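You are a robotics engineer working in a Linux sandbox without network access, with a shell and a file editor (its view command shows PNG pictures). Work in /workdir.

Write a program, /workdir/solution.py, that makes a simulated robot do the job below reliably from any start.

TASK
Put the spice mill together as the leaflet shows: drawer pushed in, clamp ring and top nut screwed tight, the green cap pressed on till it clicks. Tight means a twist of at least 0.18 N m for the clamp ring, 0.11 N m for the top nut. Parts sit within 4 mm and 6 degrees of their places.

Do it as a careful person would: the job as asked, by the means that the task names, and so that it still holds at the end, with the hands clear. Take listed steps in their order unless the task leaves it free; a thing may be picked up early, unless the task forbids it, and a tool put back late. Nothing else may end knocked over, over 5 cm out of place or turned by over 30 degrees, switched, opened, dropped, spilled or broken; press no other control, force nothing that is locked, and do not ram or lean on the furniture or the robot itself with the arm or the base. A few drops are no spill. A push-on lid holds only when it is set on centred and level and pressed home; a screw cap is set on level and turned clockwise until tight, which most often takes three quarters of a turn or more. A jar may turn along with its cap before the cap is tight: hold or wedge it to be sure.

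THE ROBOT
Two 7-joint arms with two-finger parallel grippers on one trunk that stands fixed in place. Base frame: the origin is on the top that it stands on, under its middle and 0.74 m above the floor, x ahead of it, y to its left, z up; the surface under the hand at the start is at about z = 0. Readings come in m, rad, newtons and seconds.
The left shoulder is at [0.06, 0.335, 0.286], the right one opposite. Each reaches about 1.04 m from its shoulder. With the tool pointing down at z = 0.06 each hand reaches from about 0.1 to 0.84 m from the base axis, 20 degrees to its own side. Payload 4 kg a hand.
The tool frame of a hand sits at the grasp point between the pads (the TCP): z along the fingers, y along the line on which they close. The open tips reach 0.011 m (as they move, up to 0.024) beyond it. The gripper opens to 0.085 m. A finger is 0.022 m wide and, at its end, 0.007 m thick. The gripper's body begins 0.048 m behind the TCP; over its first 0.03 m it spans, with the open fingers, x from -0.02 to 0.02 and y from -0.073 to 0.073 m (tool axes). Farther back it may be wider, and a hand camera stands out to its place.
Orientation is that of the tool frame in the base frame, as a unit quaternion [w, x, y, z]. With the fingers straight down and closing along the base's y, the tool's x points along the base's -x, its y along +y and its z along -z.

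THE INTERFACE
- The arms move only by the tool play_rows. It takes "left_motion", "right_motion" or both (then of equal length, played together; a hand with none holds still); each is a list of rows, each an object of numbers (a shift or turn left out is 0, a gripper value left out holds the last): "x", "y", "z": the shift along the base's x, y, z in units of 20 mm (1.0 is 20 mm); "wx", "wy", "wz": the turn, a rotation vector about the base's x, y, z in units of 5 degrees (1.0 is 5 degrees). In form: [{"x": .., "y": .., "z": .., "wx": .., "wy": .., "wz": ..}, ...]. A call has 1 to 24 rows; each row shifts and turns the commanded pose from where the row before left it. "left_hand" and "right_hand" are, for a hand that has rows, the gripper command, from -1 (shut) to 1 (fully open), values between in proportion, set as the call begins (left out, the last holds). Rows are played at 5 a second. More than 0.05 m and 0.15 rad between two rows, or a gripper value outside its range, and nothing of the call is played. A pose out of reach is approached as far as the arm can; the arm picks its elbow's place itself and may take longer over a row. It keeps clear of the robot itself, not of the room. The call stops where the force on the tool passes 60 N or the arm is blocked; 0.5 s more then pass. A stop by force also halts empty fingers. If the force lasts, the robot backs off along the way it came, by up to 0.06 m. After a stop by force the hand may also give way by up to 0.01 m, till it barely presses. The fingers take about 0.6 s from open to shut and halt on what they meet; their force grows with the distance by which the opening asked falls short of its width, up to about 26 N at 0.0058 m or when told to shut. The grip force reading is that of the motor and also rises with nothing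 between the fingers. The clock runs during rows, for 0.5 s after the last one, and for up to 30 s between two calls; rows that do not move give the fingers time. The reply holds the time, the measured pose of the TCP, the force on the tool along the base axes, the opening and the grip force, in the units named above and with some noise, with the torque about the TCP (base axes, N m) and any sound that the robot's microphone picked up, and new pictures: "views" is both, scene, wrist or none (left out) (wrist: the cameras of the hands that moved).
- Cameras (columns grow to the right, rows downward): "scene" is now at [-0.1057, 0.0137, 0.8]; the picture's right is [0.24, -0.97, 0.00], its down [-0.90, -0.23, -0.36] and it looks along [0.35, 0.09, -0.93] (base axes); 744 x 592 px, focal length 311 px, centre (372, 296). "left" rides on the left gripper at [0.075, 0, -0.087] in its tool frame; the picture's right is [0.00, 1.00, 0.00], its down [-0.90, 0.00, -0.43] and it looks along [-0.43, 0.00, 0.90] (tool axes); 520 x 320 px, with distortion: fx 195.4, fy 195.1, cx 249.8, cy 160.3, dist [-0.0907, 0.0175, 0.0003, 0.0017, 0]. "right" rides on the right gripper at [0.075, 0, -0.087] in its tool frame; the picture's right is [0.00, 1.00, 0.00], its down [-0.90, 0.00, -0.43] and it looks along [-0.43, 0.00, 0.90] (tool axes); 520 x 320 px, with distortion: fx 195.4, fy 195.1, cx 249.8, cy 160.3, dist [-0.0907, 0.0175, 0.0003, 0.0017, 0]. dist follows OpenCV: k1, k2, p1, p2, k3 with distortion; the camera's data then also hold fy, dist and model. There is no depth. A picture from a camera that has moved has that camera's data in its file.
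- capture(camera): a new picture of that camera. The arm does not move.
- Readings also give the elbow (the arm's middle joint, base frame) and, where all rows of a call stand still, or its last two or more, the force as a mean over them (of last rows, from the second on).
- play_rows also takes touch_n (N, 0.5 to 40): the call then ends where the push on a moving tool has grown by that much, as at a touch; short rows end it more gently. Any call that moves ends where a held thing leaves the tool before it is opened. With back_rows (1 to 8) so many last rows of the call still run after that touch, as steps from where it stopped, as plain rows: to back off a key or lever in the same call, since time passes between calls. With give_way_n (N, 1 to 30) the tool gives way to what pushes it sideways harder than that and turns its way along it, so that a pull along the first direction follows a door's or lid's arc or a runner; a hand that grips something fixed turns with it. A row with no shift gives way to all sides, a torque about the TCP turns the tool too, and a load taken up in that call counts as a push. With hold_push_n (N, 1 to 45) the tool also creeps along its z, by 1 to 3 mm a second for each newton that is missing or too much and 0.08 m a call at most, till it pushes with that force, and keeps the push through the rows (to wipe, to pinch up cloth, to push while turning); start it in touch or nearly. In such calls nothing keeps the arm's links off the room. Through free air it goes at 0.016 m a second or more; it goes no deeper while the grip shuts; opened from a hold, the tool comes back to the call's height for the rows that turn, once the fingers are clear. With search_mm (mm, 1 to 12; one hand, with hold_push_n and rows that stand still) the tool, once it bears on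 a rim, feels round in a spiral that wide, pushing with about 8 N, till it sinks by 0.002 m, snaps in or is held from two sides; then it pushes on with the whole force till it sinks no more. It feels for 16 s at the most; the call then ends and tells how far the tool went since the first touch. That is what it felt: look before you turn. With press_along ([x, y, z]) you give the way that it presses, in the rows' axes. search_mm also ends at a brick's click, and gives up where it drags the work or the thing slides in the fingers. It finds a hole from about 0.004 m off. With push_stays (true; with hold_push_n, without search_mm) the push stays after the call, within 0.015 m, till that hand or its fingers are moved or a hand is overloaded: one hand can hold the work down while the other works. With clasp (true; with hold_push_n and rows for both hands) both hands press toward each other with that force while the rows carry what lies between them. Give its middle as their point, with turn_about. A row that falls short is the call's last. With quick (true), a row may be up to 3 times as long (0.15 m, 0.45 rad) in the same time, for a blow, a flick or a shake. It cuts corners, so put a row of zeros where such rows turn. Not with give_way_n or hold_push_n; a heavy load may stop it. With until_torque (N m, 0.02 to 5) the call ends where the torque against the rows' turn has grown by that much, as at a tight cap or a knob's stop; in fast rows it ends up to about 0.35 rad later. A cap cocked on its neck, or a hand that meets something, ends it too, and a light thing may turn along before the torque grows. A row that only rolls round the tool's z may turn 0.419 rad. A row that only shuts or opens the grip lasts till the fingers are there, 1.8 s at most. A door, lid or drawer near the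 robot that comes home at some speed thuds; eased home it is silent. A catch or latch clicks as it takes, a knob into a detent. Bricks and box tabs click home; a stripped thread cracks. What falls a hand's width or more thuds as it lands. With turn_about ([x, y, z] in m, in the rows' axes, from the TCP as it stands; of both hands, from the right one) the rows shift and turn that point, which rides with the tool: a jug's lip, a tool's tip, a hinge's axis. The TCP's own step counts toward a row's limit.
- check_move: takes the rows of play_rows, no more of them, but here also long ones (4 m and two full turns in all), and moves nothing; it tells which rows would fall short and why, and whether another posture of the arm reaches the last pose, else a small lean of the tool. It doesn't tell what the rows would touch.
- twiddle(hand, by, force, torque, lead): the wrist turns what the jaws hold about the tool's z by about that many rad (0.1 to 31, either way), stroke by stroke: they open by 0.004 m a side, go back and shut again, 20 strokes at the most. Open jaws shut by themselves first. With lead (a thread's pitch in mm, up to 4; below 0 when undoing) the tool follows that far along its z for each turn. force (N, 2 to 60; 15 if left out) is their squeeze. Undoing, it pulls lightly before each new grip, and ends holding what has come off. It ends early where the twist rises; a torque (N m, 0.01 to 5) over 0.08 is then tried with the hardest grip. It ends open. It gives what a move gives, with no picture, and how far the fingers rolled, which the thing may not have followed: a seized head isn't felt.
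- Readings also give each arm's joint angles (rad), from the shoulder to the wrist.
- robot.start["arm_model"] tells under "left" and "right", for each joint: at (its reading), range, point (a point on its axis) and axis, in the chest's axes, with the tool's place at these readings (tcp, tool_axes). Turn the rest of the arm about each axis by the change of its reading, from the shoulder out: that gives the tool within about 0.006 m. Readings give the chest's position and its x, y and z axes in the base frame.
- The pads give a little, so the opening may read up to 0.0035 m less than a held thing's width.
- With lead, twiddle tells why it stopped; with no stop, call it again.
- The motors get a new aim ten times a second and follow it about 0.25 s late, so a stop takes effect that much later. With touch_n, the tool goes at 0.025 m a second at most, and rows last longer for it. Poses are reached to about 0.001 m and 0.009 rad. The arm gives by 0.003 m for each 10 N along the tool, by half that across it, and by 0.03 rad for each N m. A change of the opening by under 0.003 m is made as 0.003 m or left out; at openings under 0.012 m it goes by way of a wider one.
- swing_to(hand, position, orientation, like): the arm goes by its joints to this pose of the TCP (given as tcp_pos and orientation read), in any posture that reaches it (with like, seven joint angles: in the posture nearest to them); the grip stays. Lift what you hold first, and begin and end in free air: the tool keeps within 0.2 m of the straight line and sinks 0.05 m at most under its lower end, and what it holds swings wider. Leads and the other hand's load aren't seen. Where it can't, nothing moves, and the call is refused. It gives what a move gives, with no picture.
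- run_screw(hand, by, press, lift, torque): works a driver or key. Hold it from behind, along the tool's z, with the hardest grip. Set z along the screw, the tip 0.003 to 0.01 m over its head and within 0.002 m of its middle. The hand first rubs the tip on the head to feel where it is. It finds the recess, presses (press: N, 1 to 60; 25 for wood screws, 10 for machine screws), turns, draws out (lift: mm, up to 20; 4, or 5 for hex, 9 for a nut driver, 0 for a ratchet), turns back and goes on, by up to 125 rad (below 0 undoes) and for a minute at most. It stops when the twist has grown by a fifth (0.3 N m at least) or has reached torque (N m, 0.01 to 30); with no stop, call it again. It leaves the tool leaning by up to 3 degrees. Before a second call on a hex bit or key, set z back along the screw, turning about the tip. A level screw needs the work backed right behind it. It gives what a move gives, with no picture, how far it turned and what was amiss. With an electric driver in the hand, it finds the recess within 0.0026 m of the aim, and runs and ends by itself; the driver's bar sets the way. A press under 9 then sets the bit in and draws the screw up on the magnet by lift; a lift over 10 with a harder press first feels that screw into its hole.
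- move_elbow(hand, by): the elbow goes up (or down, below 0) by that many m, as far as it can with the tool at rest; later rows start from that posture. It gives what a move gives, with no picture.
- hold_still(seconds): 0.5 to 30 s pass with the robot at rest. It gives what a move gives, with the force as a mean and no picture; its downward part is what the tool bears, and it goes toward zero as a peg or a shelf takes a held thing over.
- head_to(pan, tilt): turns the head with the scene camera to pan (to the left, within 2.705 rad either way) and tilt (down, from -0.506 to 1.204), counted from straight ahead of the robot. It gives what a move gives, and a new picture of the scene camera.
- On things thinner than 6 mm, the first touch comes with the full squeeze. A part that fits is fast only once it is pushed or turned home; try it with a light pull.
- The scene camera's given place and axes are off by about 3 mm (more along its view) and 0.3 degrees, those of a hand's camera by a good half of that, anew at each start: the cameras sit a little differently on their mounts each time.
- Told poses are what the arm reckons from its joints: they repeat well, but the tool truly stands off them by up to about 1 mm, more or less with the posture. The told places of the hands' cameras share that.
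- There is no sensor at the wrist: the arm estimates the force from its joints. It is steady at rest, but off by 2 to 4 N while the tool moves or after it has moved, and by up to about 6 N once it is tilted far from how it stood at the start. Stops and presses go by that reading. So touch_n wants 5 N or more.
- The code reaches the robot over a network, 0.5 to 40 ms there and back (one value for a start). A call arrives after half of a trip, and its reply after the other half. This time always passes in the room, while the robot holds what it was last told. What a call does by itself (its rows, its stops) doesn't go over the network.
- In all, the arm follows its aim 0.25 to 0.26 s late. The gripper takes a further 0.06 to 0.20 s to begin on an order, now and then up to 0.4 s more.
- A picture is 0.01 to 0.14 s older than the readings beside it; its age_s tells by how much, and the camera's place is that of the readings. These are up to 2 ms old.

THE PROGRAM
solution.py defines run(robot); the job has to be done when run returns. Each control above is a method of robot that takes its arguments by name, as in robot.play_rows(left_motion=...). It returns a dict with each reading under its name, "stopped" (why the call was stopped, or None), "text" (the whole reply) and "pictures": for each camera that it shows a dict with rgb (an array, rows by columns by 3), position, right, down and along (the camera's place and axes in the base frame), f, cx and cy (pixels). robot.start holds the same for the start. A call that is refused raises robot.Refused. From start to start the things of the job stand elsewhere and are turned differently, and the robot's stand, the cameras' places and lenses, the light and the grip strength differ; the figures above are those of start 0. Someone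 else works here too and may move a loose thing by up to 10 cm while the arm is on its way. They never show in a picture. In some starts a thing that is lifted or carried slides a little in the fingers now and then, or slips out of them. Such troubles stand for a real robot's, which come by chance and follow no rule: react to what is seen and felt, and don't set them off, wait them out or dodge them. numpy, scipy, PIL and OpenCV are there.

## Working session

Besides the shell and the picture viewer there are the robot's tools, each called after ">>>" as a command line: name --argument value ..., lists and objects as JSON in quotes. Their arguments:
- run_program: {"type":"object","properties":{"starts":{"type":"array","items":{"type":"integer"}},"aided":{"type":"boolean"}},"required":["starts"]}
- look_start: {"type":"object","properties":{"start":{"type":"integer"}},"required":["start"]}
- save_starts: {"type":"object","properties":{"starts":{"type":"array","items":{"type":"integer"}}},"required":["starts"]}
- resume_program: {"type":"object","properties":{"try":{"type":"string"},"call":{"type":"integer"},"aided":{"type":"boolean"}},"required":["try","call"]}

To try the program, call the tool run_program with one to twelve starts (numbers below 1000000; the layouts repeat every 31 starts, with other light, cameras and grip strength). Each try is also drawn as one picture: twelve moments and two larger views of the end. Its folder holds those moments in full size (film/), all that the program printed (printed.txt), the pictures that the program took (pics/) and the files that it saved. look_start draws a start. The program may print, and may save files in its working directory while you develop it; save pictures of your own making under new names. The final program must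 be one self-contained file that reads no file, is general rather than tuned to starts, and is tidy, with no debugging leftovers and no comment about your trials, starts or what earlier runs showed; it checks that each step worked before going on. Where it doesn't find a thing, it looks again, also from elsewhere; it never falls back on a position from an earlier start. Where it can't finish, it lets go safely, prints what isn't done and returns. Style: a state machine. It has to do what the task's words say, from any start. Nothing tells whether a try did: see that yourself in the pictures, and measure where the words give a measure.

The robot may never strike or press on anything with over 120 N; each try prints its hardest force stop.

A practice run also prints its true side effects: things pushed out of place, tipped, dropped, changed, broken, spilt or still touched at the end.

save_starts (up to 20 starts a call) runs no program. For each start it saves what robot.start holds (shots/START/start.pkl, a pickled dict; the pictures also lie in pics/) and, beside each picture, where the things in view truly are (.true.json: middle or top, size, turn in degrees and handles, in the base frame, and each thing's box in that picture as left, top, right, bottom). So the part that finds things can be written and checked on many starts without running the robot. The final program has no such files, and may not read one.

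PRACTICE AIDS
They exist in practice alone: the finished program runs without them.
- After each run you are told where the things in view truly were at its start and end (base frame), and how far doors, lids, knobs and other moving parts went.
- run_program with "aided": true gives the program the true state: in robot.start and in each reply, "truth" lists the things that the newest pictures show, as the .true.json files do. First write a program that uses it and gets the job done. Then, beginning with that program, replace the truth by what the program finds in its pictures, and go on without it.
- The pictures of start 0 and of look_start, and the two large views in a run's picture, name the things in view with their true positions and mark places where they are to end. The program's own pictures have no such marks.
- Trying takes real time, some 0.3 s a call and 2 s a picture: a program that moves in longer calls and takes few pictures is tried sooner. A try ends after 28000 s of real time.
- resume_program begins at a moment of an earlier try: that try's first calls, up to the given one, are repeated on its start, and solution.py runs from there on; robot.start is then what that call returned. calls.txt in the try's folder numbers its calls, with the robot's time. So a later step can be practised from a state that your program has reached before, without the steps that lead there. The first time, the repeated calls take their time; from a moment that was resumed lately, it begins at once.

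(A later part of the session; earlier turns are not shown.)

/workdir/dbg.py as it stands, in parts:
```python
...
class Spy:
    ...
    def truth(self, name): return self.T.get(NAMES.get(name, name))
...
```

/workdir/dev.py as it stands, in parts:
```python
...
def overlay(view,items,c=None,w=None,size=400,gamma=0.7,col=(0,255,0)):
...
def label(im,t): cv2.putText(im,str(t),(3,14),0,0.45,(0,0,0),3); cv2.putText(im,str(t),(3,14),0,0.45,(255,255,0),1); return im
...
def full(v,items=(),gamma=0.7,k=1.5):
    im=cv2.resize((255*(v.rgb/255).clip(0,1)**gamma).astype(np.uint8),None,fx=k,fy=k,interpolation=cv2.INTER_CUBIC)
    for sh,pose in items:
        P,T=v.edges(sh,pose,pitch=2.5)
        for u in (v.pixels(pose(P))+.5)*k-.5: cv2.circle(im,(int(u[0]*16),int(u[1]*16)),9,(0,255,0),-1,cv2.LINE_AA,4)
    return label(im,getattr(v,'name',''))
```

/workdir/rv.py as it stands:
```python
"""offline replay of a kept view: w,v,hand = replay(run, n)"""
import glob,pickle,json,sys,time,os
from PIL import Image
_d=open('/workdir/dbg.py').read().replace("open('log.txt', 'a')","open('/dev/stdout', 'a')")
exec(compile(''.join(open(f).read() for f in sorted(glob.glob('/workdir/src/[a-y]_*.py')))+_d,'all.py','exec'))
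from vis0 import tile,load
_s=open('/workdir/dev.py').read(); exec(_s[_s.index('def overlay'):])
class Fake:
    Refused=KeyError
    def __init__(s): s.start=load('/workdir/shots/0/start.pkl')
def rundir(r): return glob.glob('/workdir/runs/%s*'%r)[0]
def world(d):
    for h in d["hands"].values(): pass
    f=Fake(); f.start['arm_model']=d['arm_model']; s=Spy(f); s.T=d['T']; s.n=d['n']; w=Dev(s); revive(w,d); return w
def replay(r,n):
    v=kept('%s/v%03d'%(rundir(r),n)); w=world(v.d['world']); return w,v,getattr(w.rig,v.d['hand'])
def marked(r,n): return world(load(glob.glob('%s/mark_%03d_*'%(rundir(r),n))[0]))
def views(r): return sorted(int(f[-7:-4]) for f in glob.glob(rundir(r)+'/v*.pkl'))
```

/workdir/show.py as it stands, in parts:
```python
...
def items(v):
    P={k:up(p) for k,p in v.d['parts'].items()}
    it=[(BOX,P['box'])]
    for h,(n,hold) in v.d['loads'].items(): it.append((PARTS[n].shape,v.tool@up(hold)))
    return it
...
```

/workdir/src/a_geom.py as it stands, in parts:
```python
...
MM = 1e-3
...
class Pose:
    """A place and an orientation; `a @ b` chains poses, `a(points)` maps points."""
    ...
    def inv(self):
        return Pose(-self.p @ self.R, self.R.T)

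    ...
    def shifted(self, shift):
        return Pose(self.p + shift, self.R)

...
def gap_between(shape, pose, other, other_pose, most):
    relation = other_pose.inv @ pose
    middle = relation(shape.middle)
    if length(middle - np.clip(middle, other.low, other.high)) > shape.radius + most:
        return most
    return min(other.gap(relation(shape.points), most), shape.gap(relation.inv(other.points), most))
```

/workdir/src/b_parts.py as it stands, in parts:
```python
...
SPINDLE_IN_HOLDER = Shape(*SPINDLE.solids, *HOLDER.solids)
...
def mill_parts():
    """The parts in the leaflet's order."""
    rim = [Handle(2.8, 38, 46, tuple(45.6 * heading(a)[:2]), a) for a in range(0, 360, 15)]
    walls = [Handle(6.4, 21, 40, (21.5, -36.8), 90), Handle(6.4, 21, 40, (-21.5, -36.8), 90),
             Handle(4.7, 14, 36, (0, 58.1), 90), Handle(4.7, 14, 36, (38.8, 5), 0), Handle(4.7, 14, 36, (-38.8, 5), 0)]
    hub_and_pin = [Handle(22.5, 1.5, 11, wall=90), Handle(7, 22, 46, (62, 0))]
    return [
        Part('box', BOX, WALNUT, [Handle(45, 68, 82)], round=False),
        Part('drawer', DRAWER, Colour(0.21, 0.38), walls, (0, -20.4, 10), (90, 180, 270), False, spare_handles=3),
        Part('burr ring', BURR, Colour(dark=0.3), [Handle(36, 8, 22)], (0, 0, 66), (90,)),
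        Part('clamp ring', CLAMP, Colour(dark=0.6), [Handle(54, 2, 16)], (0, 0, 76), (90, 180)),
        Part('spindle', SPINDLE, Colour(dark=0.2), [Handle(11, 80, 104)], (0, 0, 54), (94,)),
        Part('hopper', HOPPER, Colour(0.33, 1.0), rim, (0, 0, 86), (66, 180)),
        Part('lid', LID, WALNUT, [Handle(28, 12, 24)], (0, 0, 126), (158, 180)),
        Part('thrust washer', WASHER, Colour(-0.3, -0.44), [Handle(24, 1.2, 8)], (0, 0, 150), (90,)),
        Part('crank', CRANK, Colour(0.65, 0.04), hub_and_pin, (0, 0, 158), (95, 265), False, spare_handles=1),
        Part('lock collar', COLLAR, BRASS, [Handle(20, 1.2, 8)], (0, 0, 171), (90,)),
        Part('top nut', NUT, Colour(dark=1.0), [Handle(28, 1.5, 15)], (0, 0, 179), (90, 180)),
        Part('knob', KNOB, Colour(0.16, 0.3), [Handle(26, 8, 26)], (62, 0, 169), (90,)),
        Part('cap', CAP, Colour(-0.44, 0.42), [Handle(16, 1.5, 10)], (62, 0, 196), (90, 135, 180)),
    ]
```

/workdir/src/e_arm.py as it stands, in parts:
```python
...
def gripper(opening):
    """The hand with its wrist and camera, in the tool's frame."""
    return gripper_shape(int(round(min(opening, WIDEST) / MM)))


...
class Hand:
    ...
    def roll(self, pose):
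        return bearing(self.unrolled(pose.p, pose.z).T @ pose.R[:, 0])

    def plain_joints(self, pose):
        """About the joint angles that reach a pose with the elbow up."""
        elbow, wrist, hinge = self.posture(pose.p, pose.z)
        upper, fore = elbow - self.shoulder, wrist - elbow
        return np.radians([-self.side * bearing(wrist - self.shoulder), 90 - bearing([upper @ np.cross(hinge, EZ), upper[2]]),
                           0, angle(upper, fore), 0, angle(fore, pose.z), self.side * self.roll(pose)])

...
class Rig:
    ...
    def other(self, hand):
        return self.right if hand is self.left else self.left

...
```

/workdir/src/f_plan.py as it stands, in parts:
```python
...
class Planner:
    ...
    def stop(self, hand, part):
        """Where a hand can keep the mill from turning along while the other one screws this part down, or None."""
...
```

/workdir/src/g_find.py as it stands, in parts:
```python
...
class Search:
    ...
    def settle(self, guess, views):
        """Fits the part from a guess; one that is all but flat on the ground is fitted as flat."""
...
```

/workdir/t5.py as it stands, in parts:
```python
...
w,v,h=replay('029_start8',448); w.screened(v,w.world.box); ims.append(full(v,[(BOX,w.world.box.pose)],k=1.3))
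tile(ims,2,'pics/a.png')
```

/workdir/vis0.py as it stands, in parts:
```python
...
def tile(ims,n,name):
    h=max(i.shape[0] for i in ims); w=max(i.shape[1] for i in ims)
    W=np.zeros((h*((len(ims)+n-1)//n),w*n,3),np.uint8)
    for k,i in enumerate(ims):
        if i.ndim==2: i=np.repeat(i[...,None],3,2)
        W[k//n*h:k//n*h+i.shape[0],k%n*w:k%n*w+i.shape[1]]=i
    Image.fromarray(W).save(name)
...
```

```bash
cd /workdir; sed -n '131,153p' runs/030_start41/joints.txt | cut -c1-130; cat > t.py <<'E'
from rv import *
r='030_start41'; ims=[]
for n in [n for n in views(r) if 151<n<160 or 181<n<193][:8]:
    w,v,h=replay(r,n); t=w.s.truth('spindle'); P=Pose(np.array(t['centre'])-[0,0,.066])
    ims.append(label(full(v,[(SPINDLE_IN_HOLDER,P)] if n%2 else [],k=1.2),n))
tile(ims,2,'pics/a.png')
E
sed -n '/def tile/,/^def /p' vis0.py; python3 t.py
```

```text
132 296.4 388 play r 1 [326.4   9.6 126.8] [ 51  29  -1 105   1  46  -7] [0.5 0.4 0.9] 0.0528 
133 299.0 394 play r 10 [326.6   8.6 116.5] [ 51  30  -1 105   1  45  -7] [0.1 1.2 1.4] 0.0528 stopped in row 10 (right hand): the
134 303.6 407 play l 14 [294.3 129.6 105.7] [  9  42  19 129 -61  69  87] [-1.1  3.  -1.2] 0.0 
135 305.3 412 play l 6 [283.1  98.7  83.4] [ 14  43  16 133 -70  62  91] [ 0.6  5.  12.8] 0.0 
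136 340.7 507 twid r 0 [325.9   9.  113.6] [  78   34   39  107  -28   49 -136] [0.1 1.5 0.9] 0.0665 fingers rolled: 9.006 | strok
137 341.5 510 play r 1 [327.6   9.1 113.8] [  78   34   39  106  -28   50 -136] [-0.9  0.8  1.3] 0.0665 
138 386.1 668 twid r 0 [325.6   8.5 111.1] [  72   33   29  106  -21   47 -119] [1.5 1.1 0.7] 0.0665 fingers rolled: 9.006 | strok
139 386.8 671 play r 1 [326.8   9.4 111. ] [  72   32   29  107  -21   46 -119] [ 1.8 -0.2  1.6] 0.0665 
140 409.3 763 twid r 0 [324.9   8.5 112. ] [ 50  30  -3 106   3  43 -25] [1.8 1.2 0.6] 0.0665 fingers rolled: 1.047 | strokes: 3 |
141 410.1 765 play r 1 [327.1   8.4 112.2] [ 49  31  -4 105   3  44 -24] [0.5 1.3 0.4] 0.0665 
142 421.4 797 twid r 0 [326.9   9.4 112.1] [ 49  31  -4 105   3  44 -24] [ 0.3  1.9 -0.3] 0.0665 fingers rolled: 0.0 | strokes: 2 
143 422.1 799 play r 1 [326.7   8.2 112.1] [ 49  31  -4 106   3  44 -24] [ 0.3  1.3 -0.3] 0.0665 
144 422.8 800 play l 1 [282.1  97.4  83. ] [ 14  44  16 133 -70  62  91] [-0.4  3.  12.7] 0.0 
145 424.7 805 play l 3 [293.6 129.2 106. ] [  9  42  19 129 -61  69  87] [-1.6  3.2 -1. ] 0.0 
146 425.5 806 play r 1 [326.7   8.3 112.1] [ 49  31  -4 106   3  44 -24] [0.1 1.3 0. ] 0.0665 
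147 426.9 808 play r 2 [326.6   8.3 142.2] [ 49  28  -4 104   3  49 -24] [ 0.9  1.6 -0.8] 0.0696 
148 430.4 811 play l 14 [177.9 672.2 329.5] [-20  11  62  96 -10  79  53] [ 0.   1.3 -1.1] 0.0 
149 431.5 812 play r 2 [296.   -9.4 191.9] [ 50  20  -5 105   2  55 -25] [ 0.6  1.3 -0.2] 0.0696 
150 432.5 814 swin r 0 [296.4  -9.1 192.4] [ 53  20   0 105   0  55 -23] [0.7 1.5 0.2] 0.0696 
151 433.2 815 play r 1 [296.3  -9.1 192.4] [ 53  19  -1 105   0  55 -23] [0.6 1.5 0.5] 0.0696 
152 435.4 818 play r 6 [318.5 229.2 212.2] [ 54  33  -8  86 -13  41 -25] [-0.8  0.3  0.6] 0.0696 
153 436.2 819 play r 1 [318.5 228.8 212.6] [ 54  33  -8  86 -13  41 -25] [-0.8  0.8  0.4] 0.0696 
154 438.6 821 play r 4 [406.7 132.2 281.2] [ 37  26 -10  83 -16  54 -11] [-0.3  0.7  1.1] 0.0696 
def tile(ims,n,name):
    h=max(i.shape[0] for i in ims); w=max(i.shape[1] for i in ims)
    W=np.zeros((h*((len(ims)+n-1)//n),w*n,3),np.uint8)
    for k,i in enumerate(ims):
        if i.ndim==2: i=np.repeat(i[...,None],3,2)
        W[k//n*h:k//n*h+i.shape[0],k%n*w:k%n*w+i.shape[1]]=i
    Image.fromarray(W).save(name)
def load(f): return pickle.load(open(f,'rb'))
```

View /workdir/pics/a.png

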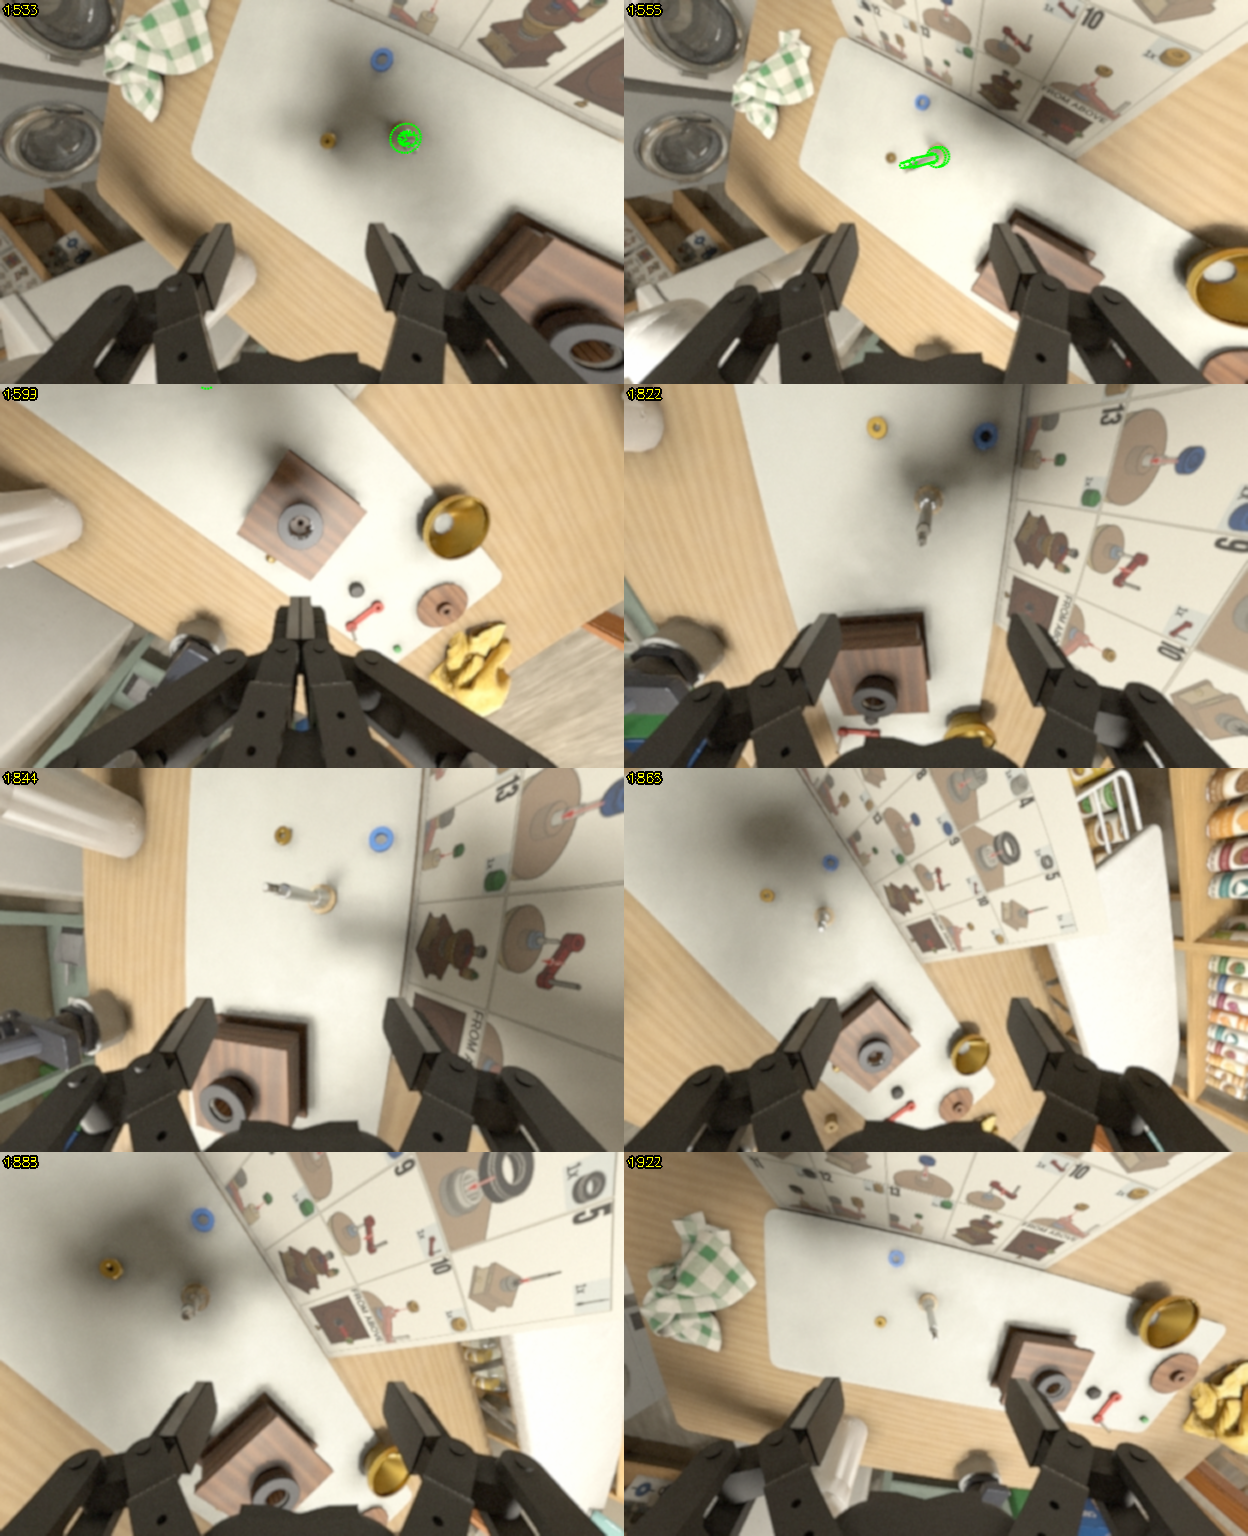

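```bash
cd /workdir; cat > t.py <<'E'
from rv import *
w=marked('030_start41',133); h=next(h for h in w.rig.hands if h.load); w.settle(h); W=w.world; o=w.rig.other(h)
tool=w.planner.stop(o,W.parts['clamp ring']); print(tool.p*1e3,tool.z,o.roll(tool))
sp=W.parts['spindle'].pose
for z in (131,104,60): print(z,tool.inv(sp([0,0,z*MM]))*1e3, tool.shifted(-.045*tool.z).inv(sp([0,0,z*MM]))*1e3)
print(np.degrees(o.plain_joints(tool)))
for k,p in W.parts.items(): print(k,gap_between(gripper(0),tool,p.shape,p.pose,.05)*1e3)
r='030_start5'; ims=[]
for n in [n for n in views(r) if 288<n<=309]:
    w,v,h=replay(r,n); t=w.s.truth('lock collar'); P=Pose(np.array(t['centre'])-[0,0,.004]); c=P.p if n<309 else np.array([.315,.033,.18])
    ims.append(label(overlay(v,[],c=c,w=0.09,size=400),n))
for n in (409,412,420,436,484,507):
    w,v,h=replay(r,n); c=v.tool([0,0,0.02]); ims.append(label(overlay(v,[],c=c,w=0.07,size=400),n))
tile(ims,4,'pics/a.png')
E
python3 t.py; grep -n "" runs/030_start5/joints.txt | sed -n '410,420p' | cut -c1-170
```

```text
[279.4  95.3  78.6] [-0.3 -0.7 -0.6] 19.726587915914564
131 [  54.2  -43.  -164. ] [  54.2  -43.  -119. ]
104 [  54.2  -64.5 -147.7] [  54.2  -64.5 -102.7]
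60 [  54.2  -99.7 -121.3] [ 54.2 -99.7 -76.3]
[  2.   46.    0.  130.7   0.   54.3  19.7]
box 2.305690124933018
drawer 13.61522414338573
burr ring 42.87436746811393
clamp ring 36.014728819075444
spindle 9.370832406995657
hopper 50.0
lid 50.0
thrust washer 50.0
crank 50.0
lock collar 50.0
top nut 50.0
knob 50.0
cap 50.0
410:411 1125.3 2059 play l 19 [282.2 122.7 271.4] [ 47   2   5 111   0  67  32] [-1.2  1.  -0.6] 0.0156 
411:412 1126.0 2061 play l 1 [282.  122.2 271.3] [ 47   2   4 111   0  67  32] [-1.2  1.  -1.1] 0.0156 
412:413 1128.4 2067 play l 3 [293.   88.  253.2] [ 48   8   3 109  -1  63  30] [-2.5  3.3 -0.2] 0.0156 
413:414 1129.1 2069 play l 1 [293.7  88.2 244.7] [ 48   8   3 110  -1  62  30] [-1.3  3.1 -0.4] 0.0156 
414:415 1133.9 2084 play l 23 [294.2  89.1 229.9] [ 52   9   7 112  -1  59  31] [-2.7  3.   1.2] 0.0156 stopped in row 21 (left hand): the force on the tool changed by as
415:416 1135.7 2094 play l 6 [294.   88.9 227.6] [ 52   9   7 112  -1  59  31] [-3.1  4.1  7.6] 0.0156 
416:417 1137.6 2103 play l 7 [293.7  88.9 253.6] [ 52   7   7 109  -1  64  31] [-2.9  1.9 -2.7] 0.0156 
417:418 1138.3 2105 play l 1 [284.1 122.9 271.5] [ 50   2   8 111  -1  66  33] [-1.3  1.1 -1.8] 0.0156 
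418:419 1139.5 2107 swin l 0 [286.5 120.7 272.7] [ 50   3   8 111  -1  67  33] [-1.8  2.3 -2.1] 0.0156 
419:420 1140.2 2110 play l 1 [287.2 120.7 272.8] [ 50   3   8 111  -1  67  33] [-2.9  1.6 -1. ] 0.0156 
420:421 1142.5 2116 play l 3 [294.2  88.1 254.4] [ 51   7   6 109  -1  64  31] [-0.4  4.4  0.6] 0.0156 
```

View /workdir/pics/a.png

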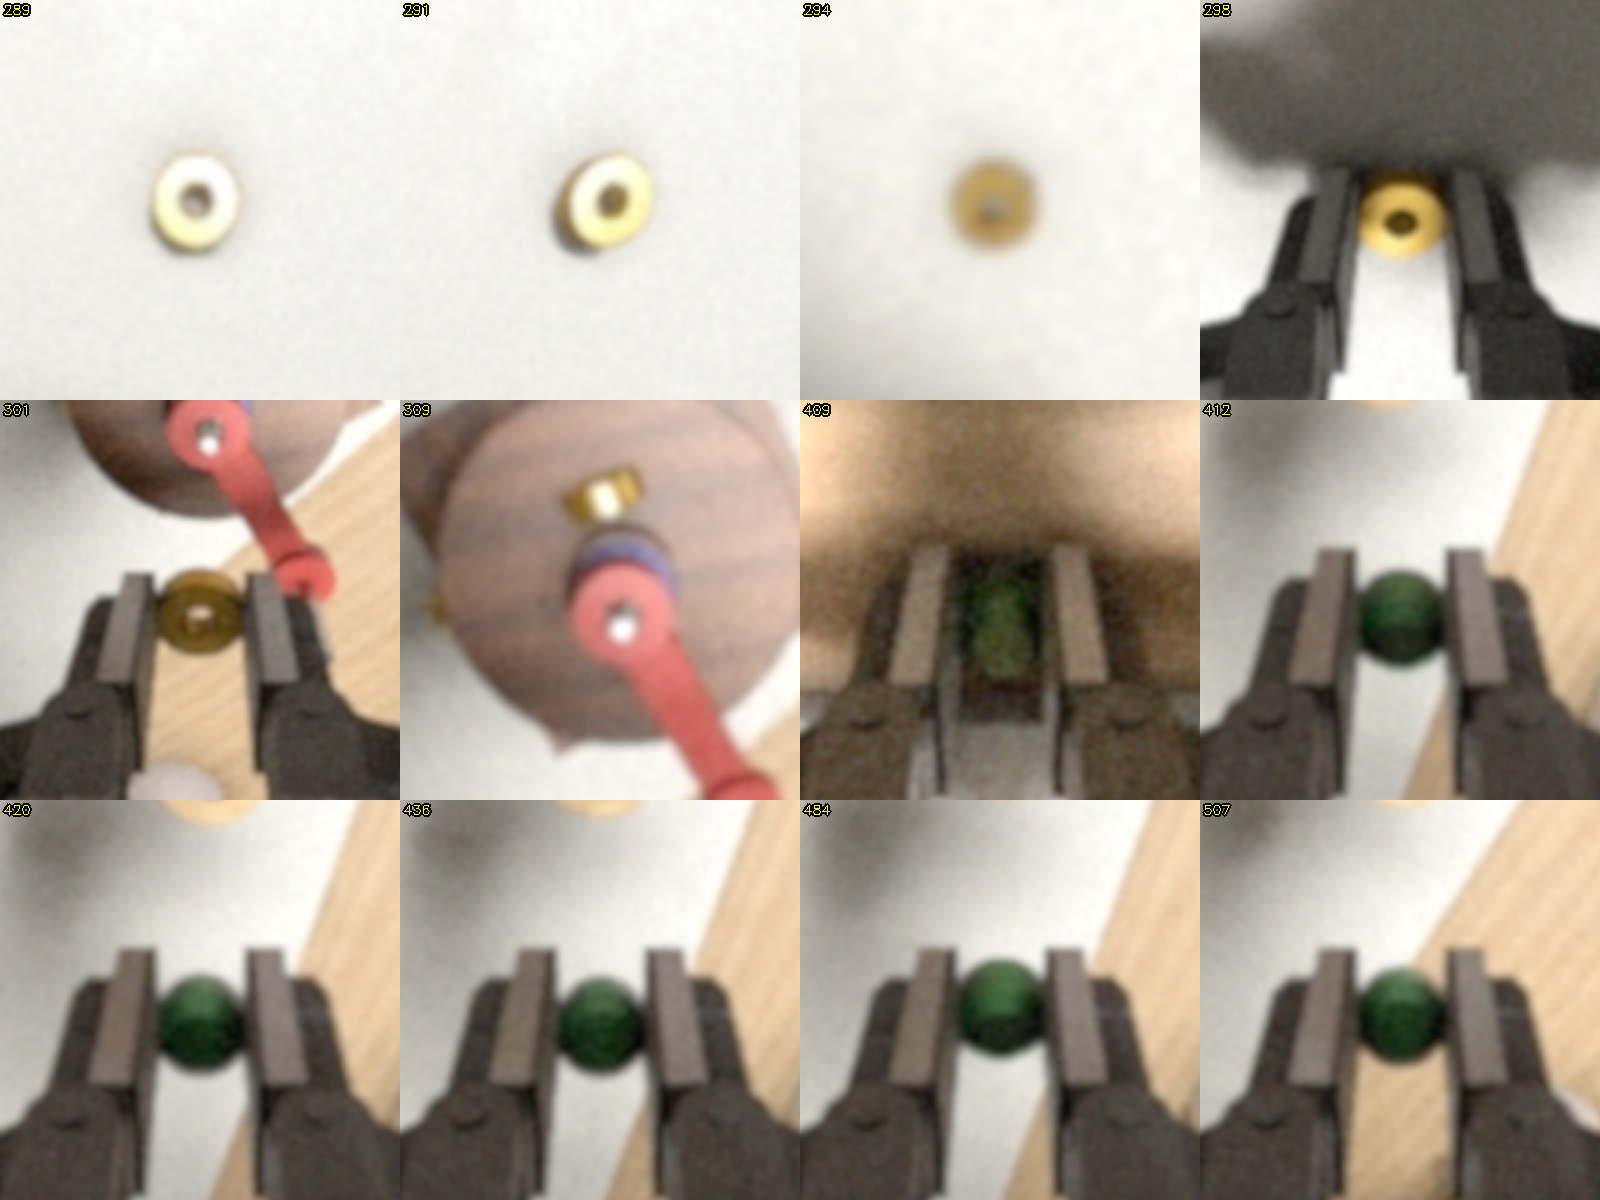

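```bash
cd /workdir; ls; wc -l src/*; cat mk; ls runs | tail -20
```

```text
bak
both
dbg.py
dev.py
dv1.py
ex.py
ex1.py
ex2.py
ex3.py
ex4.py
ex5.py
ex6.py
exlib.py
fake.py
fitdim.py
kin0.py
lib0.py
mk
pics
runs
rv.py
shots
show.py
solution.py
src
start0
sub.py
sv.py
t.py
t2.py
t3.py
t4.py
t5.py
tab.py
v1.py
vis0.py
   253 src/a_geom.py
   118 src/b_parts.py
   232 src/c_view.py
   233 src/e_arm.py
   448 src/f_plan.py
   224 src/g_find.py
    58 src/h_move.py
   241 src/i_scout.py
   416 src/j_fit.py
   123 src/k_job.py
  2346 total
#!/bin/sh
# mk            -> clean final program;  mk dev "python lines" -> with logging
cd /workdir
if [ "$1" = dev ]; then (cat src/[a-y]_*.py dbg.py; echo "$2") > solution.py; else cat src/[a-y]_*.py > solution.py; fi
python3 -c "import ast;ast.parse(open('solution.py').read())"; python3 -m pyflakes solution.py 2>/dev/null | head
020_start10
021_start10
022_start10
023_start10
024_start10
025_start10
026_start10
027_start10
028_start31
028_start33
028_start35
028_start36
028_start40
028_start43
028_start44
028_start45
029_start2
029_start8
030_start41
030_start5
```

```bash
cd /workdir; cat src/a_*.py src/b_*.py
```

```text
import copy
import functools
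import itertools
import operator
from dataclasses import dataclass
from enum import Enum

import cv2
import numpy as np
from scipy import ndimage
from scipy.spatial.transform import Rotation

# ----------------------------------------------------------------------------
# Geometry
# ----------------------------------------------------------------------------

MM = 1e-3
EX, EY, EZ = np.eye(3)
by_cost = operator.itemgetter(0)


def unit(v):
    v = np.asarray(v, float)
    return v / (np.linalg.norm(v, axis=-1, keepdims=True) + 1e-12)


def turn(vector):
    return Rotation.from_rotvec(np.array(vector, float)).as_matrix()


def about(axis, degrees):
    return turn(unit(axis) * np.radians(degrees))


def turn_between(start, end):
    """The rotation vector that takes one orientation to another."""
    return Rotation.from_matrix(end @ start.T).as_rotvec()


def angle(a, b):
    return float(np.degrees(np.arccos(np.clip(unit(a) @ unit(b), -1, 1))))


def wrap(degrees, period=360.0):
    return (degrees + period / 2) % period - period / 2


def heading(degrees):
    return about(EZ, degrees) @ EX


def bearing(v):
    return float(np.degrees(np.arctan2(v[1], v[0])))


def frame(z, x):
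    """The orientation with this z axis whose x axis lies nearest to x."""
    z = unit(z)
    x = np.asarray(x, float) - z * (z @ x)
    if np.linalg.norm(x) < 1e-6:
        return frame(z, np.roll(z, 1) + [0.1, 0.2, 0.3])
    x = unit(x)
    return np.column_stack([x, np.cross(z, x), z])


def swung(a, b):
    """The shortest rotation that takes direction a to direction b."""
    return turn(unit(np.cross(a, b)) * np.radians(angle(a, b)))


def level(v):
    return np.asarray(v) * [1, 1, 0]


def length(v):
    return float(np.linalg.norm(v))


class Pose:
    """A place and an orientation; `a @ b` chains poses, `a(points)` maps points."""

    def __init__(self, p=(0, 0, 0), R=None):
        self.p = np.array(p, float)
        self.R = np.eye(3) if R is None else np.array(R, float)

    def __matmul__(self, other):
        return Pose(self(other.p), self.R @ other.R)

    def __call__(self, points):
        return np.asarray(points) @ self.R.T + self.p

    @property
    def inv(self):
        return Pose(-self.p @ self.R, self.R.T)

    @property
    def z(self):
        return self.R[:, 2]

    @property
    def yaw(self):
        return bearing(self.R[:, 0])

    @property
    def tilt(self):
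        return angle(self.z, EZ)

    def shifted(self, shift):
        return Pose(self.p + shift, self.R)

    def turned(self, rotation, pivot):
        return Pose(rotation @ (self.p - pivot) + pivot, rotation @ self.R)


# ----------------------------------------------------------------------------
# Solids and the edges that a camera sees of them (sizes are given in mm)
# ----------------------------------------------------------------------------


def along_line(a, b, spacing):
    n = max(1, int(round(np.linalg.norm(b - a) / spacing)))
    points = a + np.outer((np.arange(n) + 0.5) / n, b - a)
    return points, np.tile(unit(b - a), (n, 1))


class Block:
    def __init__(self, xs, ys, zs):
        self.span = np.sort(np.array([xs, ys, zs], float)) * MM
        self.middle = self.span.mean(1)
        self.half = self.span[:, 1] - self.middle
        self.corners = np.array(list(itertools.product(*self.span)))
        self.lines = [(self.corners[i], self.corners[i | bit])
                      for bit in (1, 2, 4) for i in range(8) if not i & bit]

    def distance(self, points):
        d = np.abs(points - self.middle) - self.half
        return np.maximum(np.maximum(d[..., 0], d[..., 1]), d[..., 2])

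    def creases(self, spacing):
        return [along_line(a, b, spacing) for a, b in self.lines]

    def contours(self, eye, spacing):
        return []


class Lathe:
    """A turned solid, from its anticlockwise outline of (radius, height)."""

    CELL = 0.25 * MM

    def __init__(self, outline, at=(0, 0, 0), axis=EZ):
        self.outline = np.array(outline, float) * MM
        self.pose = Pose(np.array(at) * MM, frame(axis, EX))
        self.back = self.pose.inv
        self.origin = np.array([0, self.outline[:, 1].min() - 4 * MM])
        cells = (self.outline - self.origin) / self.CELL
        size = cells.max(0).astype(int) + 17
        filled = np.zeros(size[::-1], np.uint8)
        cv2.fillPoly(filled, [np.round(cells).astype(np.int32)], 1)
        self.field = self.CELL * (ndimage.distance_transform_edt(1 - filled)
                                  - np.maximum(ndimage.distance_transform_edt(filled) - 1, 0))

    def distance(self, points):
        local = self.back(points)
        r = np.hypot(local[..., 0], local[..., 1]) / self.CELL
        z = (local[..., 2] - self.origin[1]) / self.CELL
        j = np.clip(r + 0.5, 0, self.field.shape[1] - 1).astype(int)
        i = np.clip(z + 0.5, 0, self.field.shape[0] - 1).astype(int)
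        return self.field[i, j] + self.CELL * np.maximum(np.hypot(r - j, z - i) - 1, 0)

    def creases(self, spacing):
        rings = []
        for r, z in self.outline[self.outline[:, 0] > 0]:
            a = np.linspace(0, 2 * np.pi, max(6, int(2 * np.pi * r / spacing)), endpoint=False)
            c, s = np.cos(a), np.sin(a)
            rings.append((self.pose(np.column_stack([r * c, r * s, z + 0 * a])),
                          np.column_stack([-s, c, 0 * a]) @ self.pose.R.T))
        return rings

    def contours(self, eye, spacing):
        eye = self.back(eye)
        far, towards = np.hypot(eye[0], eye[1]) + 1e-9, np.arctan2(eye[1], eye[0])
        lines = []
        for (r0, z0), (r1, z1) in zip(self.outline, np.roll(self.outline, -1, 0)):
            if z1 - z0 < 1.5 * MM:
                continue
            cosine = (r0 + (r1 - r0) / (z1 - z0) * (eye[2] - z0)) / far
            if abs(cosine) < 1:
                for a in towards + np.arccos(cosine) * np.array([-1, 1]):
                    ends = self.pose([[r * np.cos(a), r * np.sin(a), z] for r, z in ((r0, z0), (r1, z1))])
                    lines.append(along_line(*ends, spacing))
        return lines


class Shape:
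    """A rigid thing made of solids."""

    def __init__(self, *solids):
        self.solids = solids
        self.crease_cache = {}
        self.points = self.creases(4 * MM)[0]
        self.low, self.high = self.points.min(0), self.points.max(0)
        self.middle = (self.low + self.high) / 2
        self.radius = float(np.linalg.norm(self.points - self.middle, axis=1).max())

    def distance(self, points):
        return np.min([solid.distance(points) for solid in self.solids], axis=0)

    def gap(self, points, most):
        """The least distance to these points, as far as it is under `most`."""
        near = points[((points > self.low - most) & (points < self.high + most)).all(1)]
        return min(most, self.distance(near).min()) if len(near) else most

    def creases(self, spacing):
        if spacing not in self.crease_cache:
            pieces = [piece for solid in self.solids for piece in solid.creases(spacing)]
            self.crease_cache[spacing] = [np.vstack(part) for part in zip(*pieces)]
        return self.crease_cache[spacing]

    def hides(self, points, eye):
        """Which points, in its own frame, this thing covers as seen from the eye."""
        rays = unit(eye - points)
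        nearest = np.einsum('ij,ij->i', self.middle - points, rays)
        miss = np.linalg.norm(points + rays * nearest[:, None] - self.middle, axis=1)
        gone = np.maximum(nearest - self.radius, 0.6 * MM)
        hidden = np.zeros(len(points), bool)
        live = np.flatnonzero(miss < self.radius)
        steps = np.arange(8)
        stride = np.full(len(points), 0.5 * MM)
        while len(live):
            t = gone[live, None] + stride[live, None] * steps
            depth = self.distance(points[live, None] + t[..., None] * rays[live, None])
            hidden[live] = (depth < -0.2 * MM).any(1)
            gone[live] = t[:, -1] + np.maximum(depth[:, -1], stride[live])
            stride[live] = np.minimum(stride[live] * 2, 3 * MM)
            live = live[~hidden[live] & (gone[live] < nearest[live] + self.radius)]
        return hidden

    def edges(self, eye, spacing):
        """Points and tangents, in its own frame, of the edges in sight from the eye."""
        spacing = 2.0 ** (round(2 * np.log2(spacing)) / 2)
        pieces = [self.creases(spacing)] + [c for s in self.solids for c in s.contours(eye, spacing)]
        points, tangents = (np.vstack(part) for part in zip(*pieces))
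        seen = ~self.hides(points, eye)
        return points[seen], tangents[seen]


def gap_between(shape, pose, other, other_pose, most):
    relation = other_pose.inv @ pose
    middle = relation(shape.middle)
    if length(middle - np.clip(middle, other.low, other.high)) > shape.radius + most:
        return most
    return min(other.gap(relation(shape.points), most), shape.gap(relation.inv(other.points), most))


# ----------------------------------------------------------------------------
# The mill's parts, each with its origin under its axis
# ----------------------------------------------------------------------------


def ring(bore, radius, height):
    return Shape(Lathe([(bore, 0), (radius, 0), (radius, height), (bore, height)]))


BOX = Shape(Block((-64, 64), (-64, 64), (0, 8)), Block((-60, 60), (-60, 60), (52, 66)),
            Block((-54, -43.5), (-54, 54), (8, 52)), Block((43.5, 54), (-54, 54), (8, 52)),
            Block((-54, 54), (44, 54), (8, 52)),
            Lathe([(18.8, 66), (21.7, 66), (21.7, 82), (18.8, 82)]))
DRAWER = Shape(Block((-49, 49), (-40, -33.6), (0, 40)), Block((-36.5, 36.5), (-33.6, 55.7), (0, 4)),
               Block((-41.2, -36.5), (-33.6, 60.5), (0, 36)), Block((36.5, 41.2), (-33.6, 60.5), (0, 36)),
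               Block((-41.2, 41.2), (55.7, 60.5), (0, 36)),
               Lathe([(0, 0), (3.5, 0), (3.5, 10.5), (8.4, 10.5), (8.4, 19.5), (0, 19.5)], (0, -40, 21), -EY))
BURR = ring(14.2, 17.6, 22)
CLAMP = Shape(Lathe([(23, 0), (27, 0), (27, 16), (15, 16), (15, 12), (23, 12)]))
SPINDLE = Shape(Lathe([(0, 0), (2.8, 0), (2.8, 10), (11.5, 10), (11.5, 14), (7, 32), (5.5, 32), (5.5, 104),
                       (3.9, 104), (3.9, 117), (3, 117), (3, 131), (0, 131)]))
HOPPER = Shape(Lathe([(28, 0), (30.6, 0), (30.6, 6.5), (47, 37.5), (47, 46), (44.2, 46), (44.2, 37),
                      (15.3, 7.7), (15.3, 6), (28, 6)]))
LID = Shape(Lathe([(5.9, 0), (43, 0), (43, 6), (48, 6), (48, 10), (14, 10), (14, 24), (5.9, 24)]))
WASHER = ring(6.4, 11.8, 8)
CRANK = Shape(Lathe([(4.1, 0), (11.1, 0), (11.1, 11), (4.1, 11)]), Block((8, 55), (-7.1, 7.1), (0, 5.2)),
              Lathe([(0, 0), (11, 0), (11, 10), (3.4, 10), (3.4, 45.5), (0, 45.5)], (62, 0, 0)))
COLLAR = ring(3.9, 9.9, 8)
NUT = Shape(Lathe([(3, 0), (13.6, 0), (13.6, 15), (11.5, 17), (0, 17), (0, 12), (3, 12)]))
KNOB = ring(4.2, 12.9, 26)
CAP = Shape(Lathe([(3.3, 0), (7.9, 0), (7.9, 10), (5, 13), (0, 13), (0, 9), (3.3, 9)]))
PIN = np.array([62, 0, 0]) * MM
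CRANK_WITH_KNOB = Shape(*CRANK.solids, Lathe([(0, 11), (12.9, 11), (12.9, 37), (0, 37)], PIN / MM))
HOLDER = ring(9, 15, 20)
BOARD = Shape(Block((-140, 140), (-420, 420), (0, 12)))
BOARD_TOP = BOARD.high[2]
LEAFLET = Shape(Block((-3, 0), (-210, 210), (0, 300)))
SPINDLE_IN_HOLDER = Shape(*SPINDLE.solids, *HOLDER.solids)


@dataclass(frozen=True)
class Colour:
    """Against the board's white: the logs of red over green and of green over blue, and how much darker."""
    red: float = 0.02
    yellow: float = 0.0
    dark: float = 0.0


WALNUT, BRASS = Colour(0.27, 0.16), Colour(0.24, 0.68)


@dataclass(frozen=True)
class Handle:
    """A stretch of a part that the pads can take, between two heights (mm).

    It is round, or with `wall` a wall whose faces look that way (degrees).
    """
    width: float
    low: float
    high: float
    at: tuple = (0, 0)
    wall: float = None

    def point(self, height):
        return np.array([*self.at, height]) * MM


@dataclass(eq=False)
class Part:
    """A part of the mill: `seat` is its place in the box's frame (mm), `tumbles` the tilts it may fall into."""
    name: str
    shape: Shape
    colour: Colour
    handles: list
    seat: tuple = (0, 0, 0)
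    tumbles: tuple = ()
    round: bool = True
    spare_handles: int = 0
    pose: Pose = None
    fitted: bool = False
    screwed: float = 0.0

    @property
    def reversible(self):
        return self.tumbles == (90,)

    @property
    def middle(self):
        return self.pose(self.shape.middle)

    @property
    def fitting_handles(self):
        return self.handles[:len(self.handles) - self.spare_handles]


def mill_parts():
    """The parts in the leaflet's order."""
    rim = [Handle(2.8, 38, 46, tuple(45.6 * heading(a)[:2]), a) for a in range(0, 360, 15)]
    walls = [Handle(6.4, 21, 40, (21.5, -36.8), 90), Handle(6.4, 21, 40, (-21.5, -36.8), 90),
             Handle(4.7, 14, 36, (0, 58.1), 90), Handle(4.7, 14, 36, (38.8, 5), 0), Handle(4.7, 14, 36, (-38.8, 5), 0)]
    hub_and_pin = [Handle(22.5, 1.5, 11, wall=90), Handle(7, 22, 46, (62, 0))]
    return [
        Part('box', BOX, WALNUT, [Handle(45, 68, 82)], round=False),
        Part('drawer', DRAWER, Colour(0.21, 0.38), walls, (0, -20.4, 10), (90, 180, 270), False, spare_handles=3),
        Part('burr ring', BURR, Colour(dark=0.3), [Handle(36, 8, 22)], (0, 0, 66), (90,)),
        Part('clamp ring', CLAMP, Colour(dark=0.6), [Handle(54, 2, 16)], (0, 0, 76), (90, 180)),
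        Part('spindle', SPINDLE, Colour(dark=0.2), [Handle(11, 80, 104)], (0, 0, 54), (94,)),
        Part('hopper', HOPPER, Colour(0.33, 1.0), rim, (0, 0, 86), (66, 180)),
        Part('lid', LID, WALNUT, [Handle(28, 12, 24)], (0, 0, 126), (158, 180)),
        Part('thrust washer', WASHER, Colour(-0.3, -0.44), [Handle(24, 1.2, 8)], (0, 0, 150), (90,)),
        Part('crank', CRANK, Colour(0.65, 0.04), hub_and_pin, (0, 0, 158), (95, 265), False, spare_handles=1),
        Part('lock collar', COLLAR, BRASS, [Handle(20, 1.2, 8)], (0, 0, 171), (90,)),
        Part('top nut', NUT, Colour(dark=1.0), [Handle(28, 1.5, 15)], (0, 0, 179), (90, 180)),
        Part('knob', KNOB, Colour(0.16, 0.3), [Handle(26, 8, 26)], (62, 0, 169), (90,)),
        Part('cap', CAP, Colour(-0.44, 0.42), [Handle(16, 1.5, 10)], (62, 0, 196), (90, 135, 180)),
    ]
```

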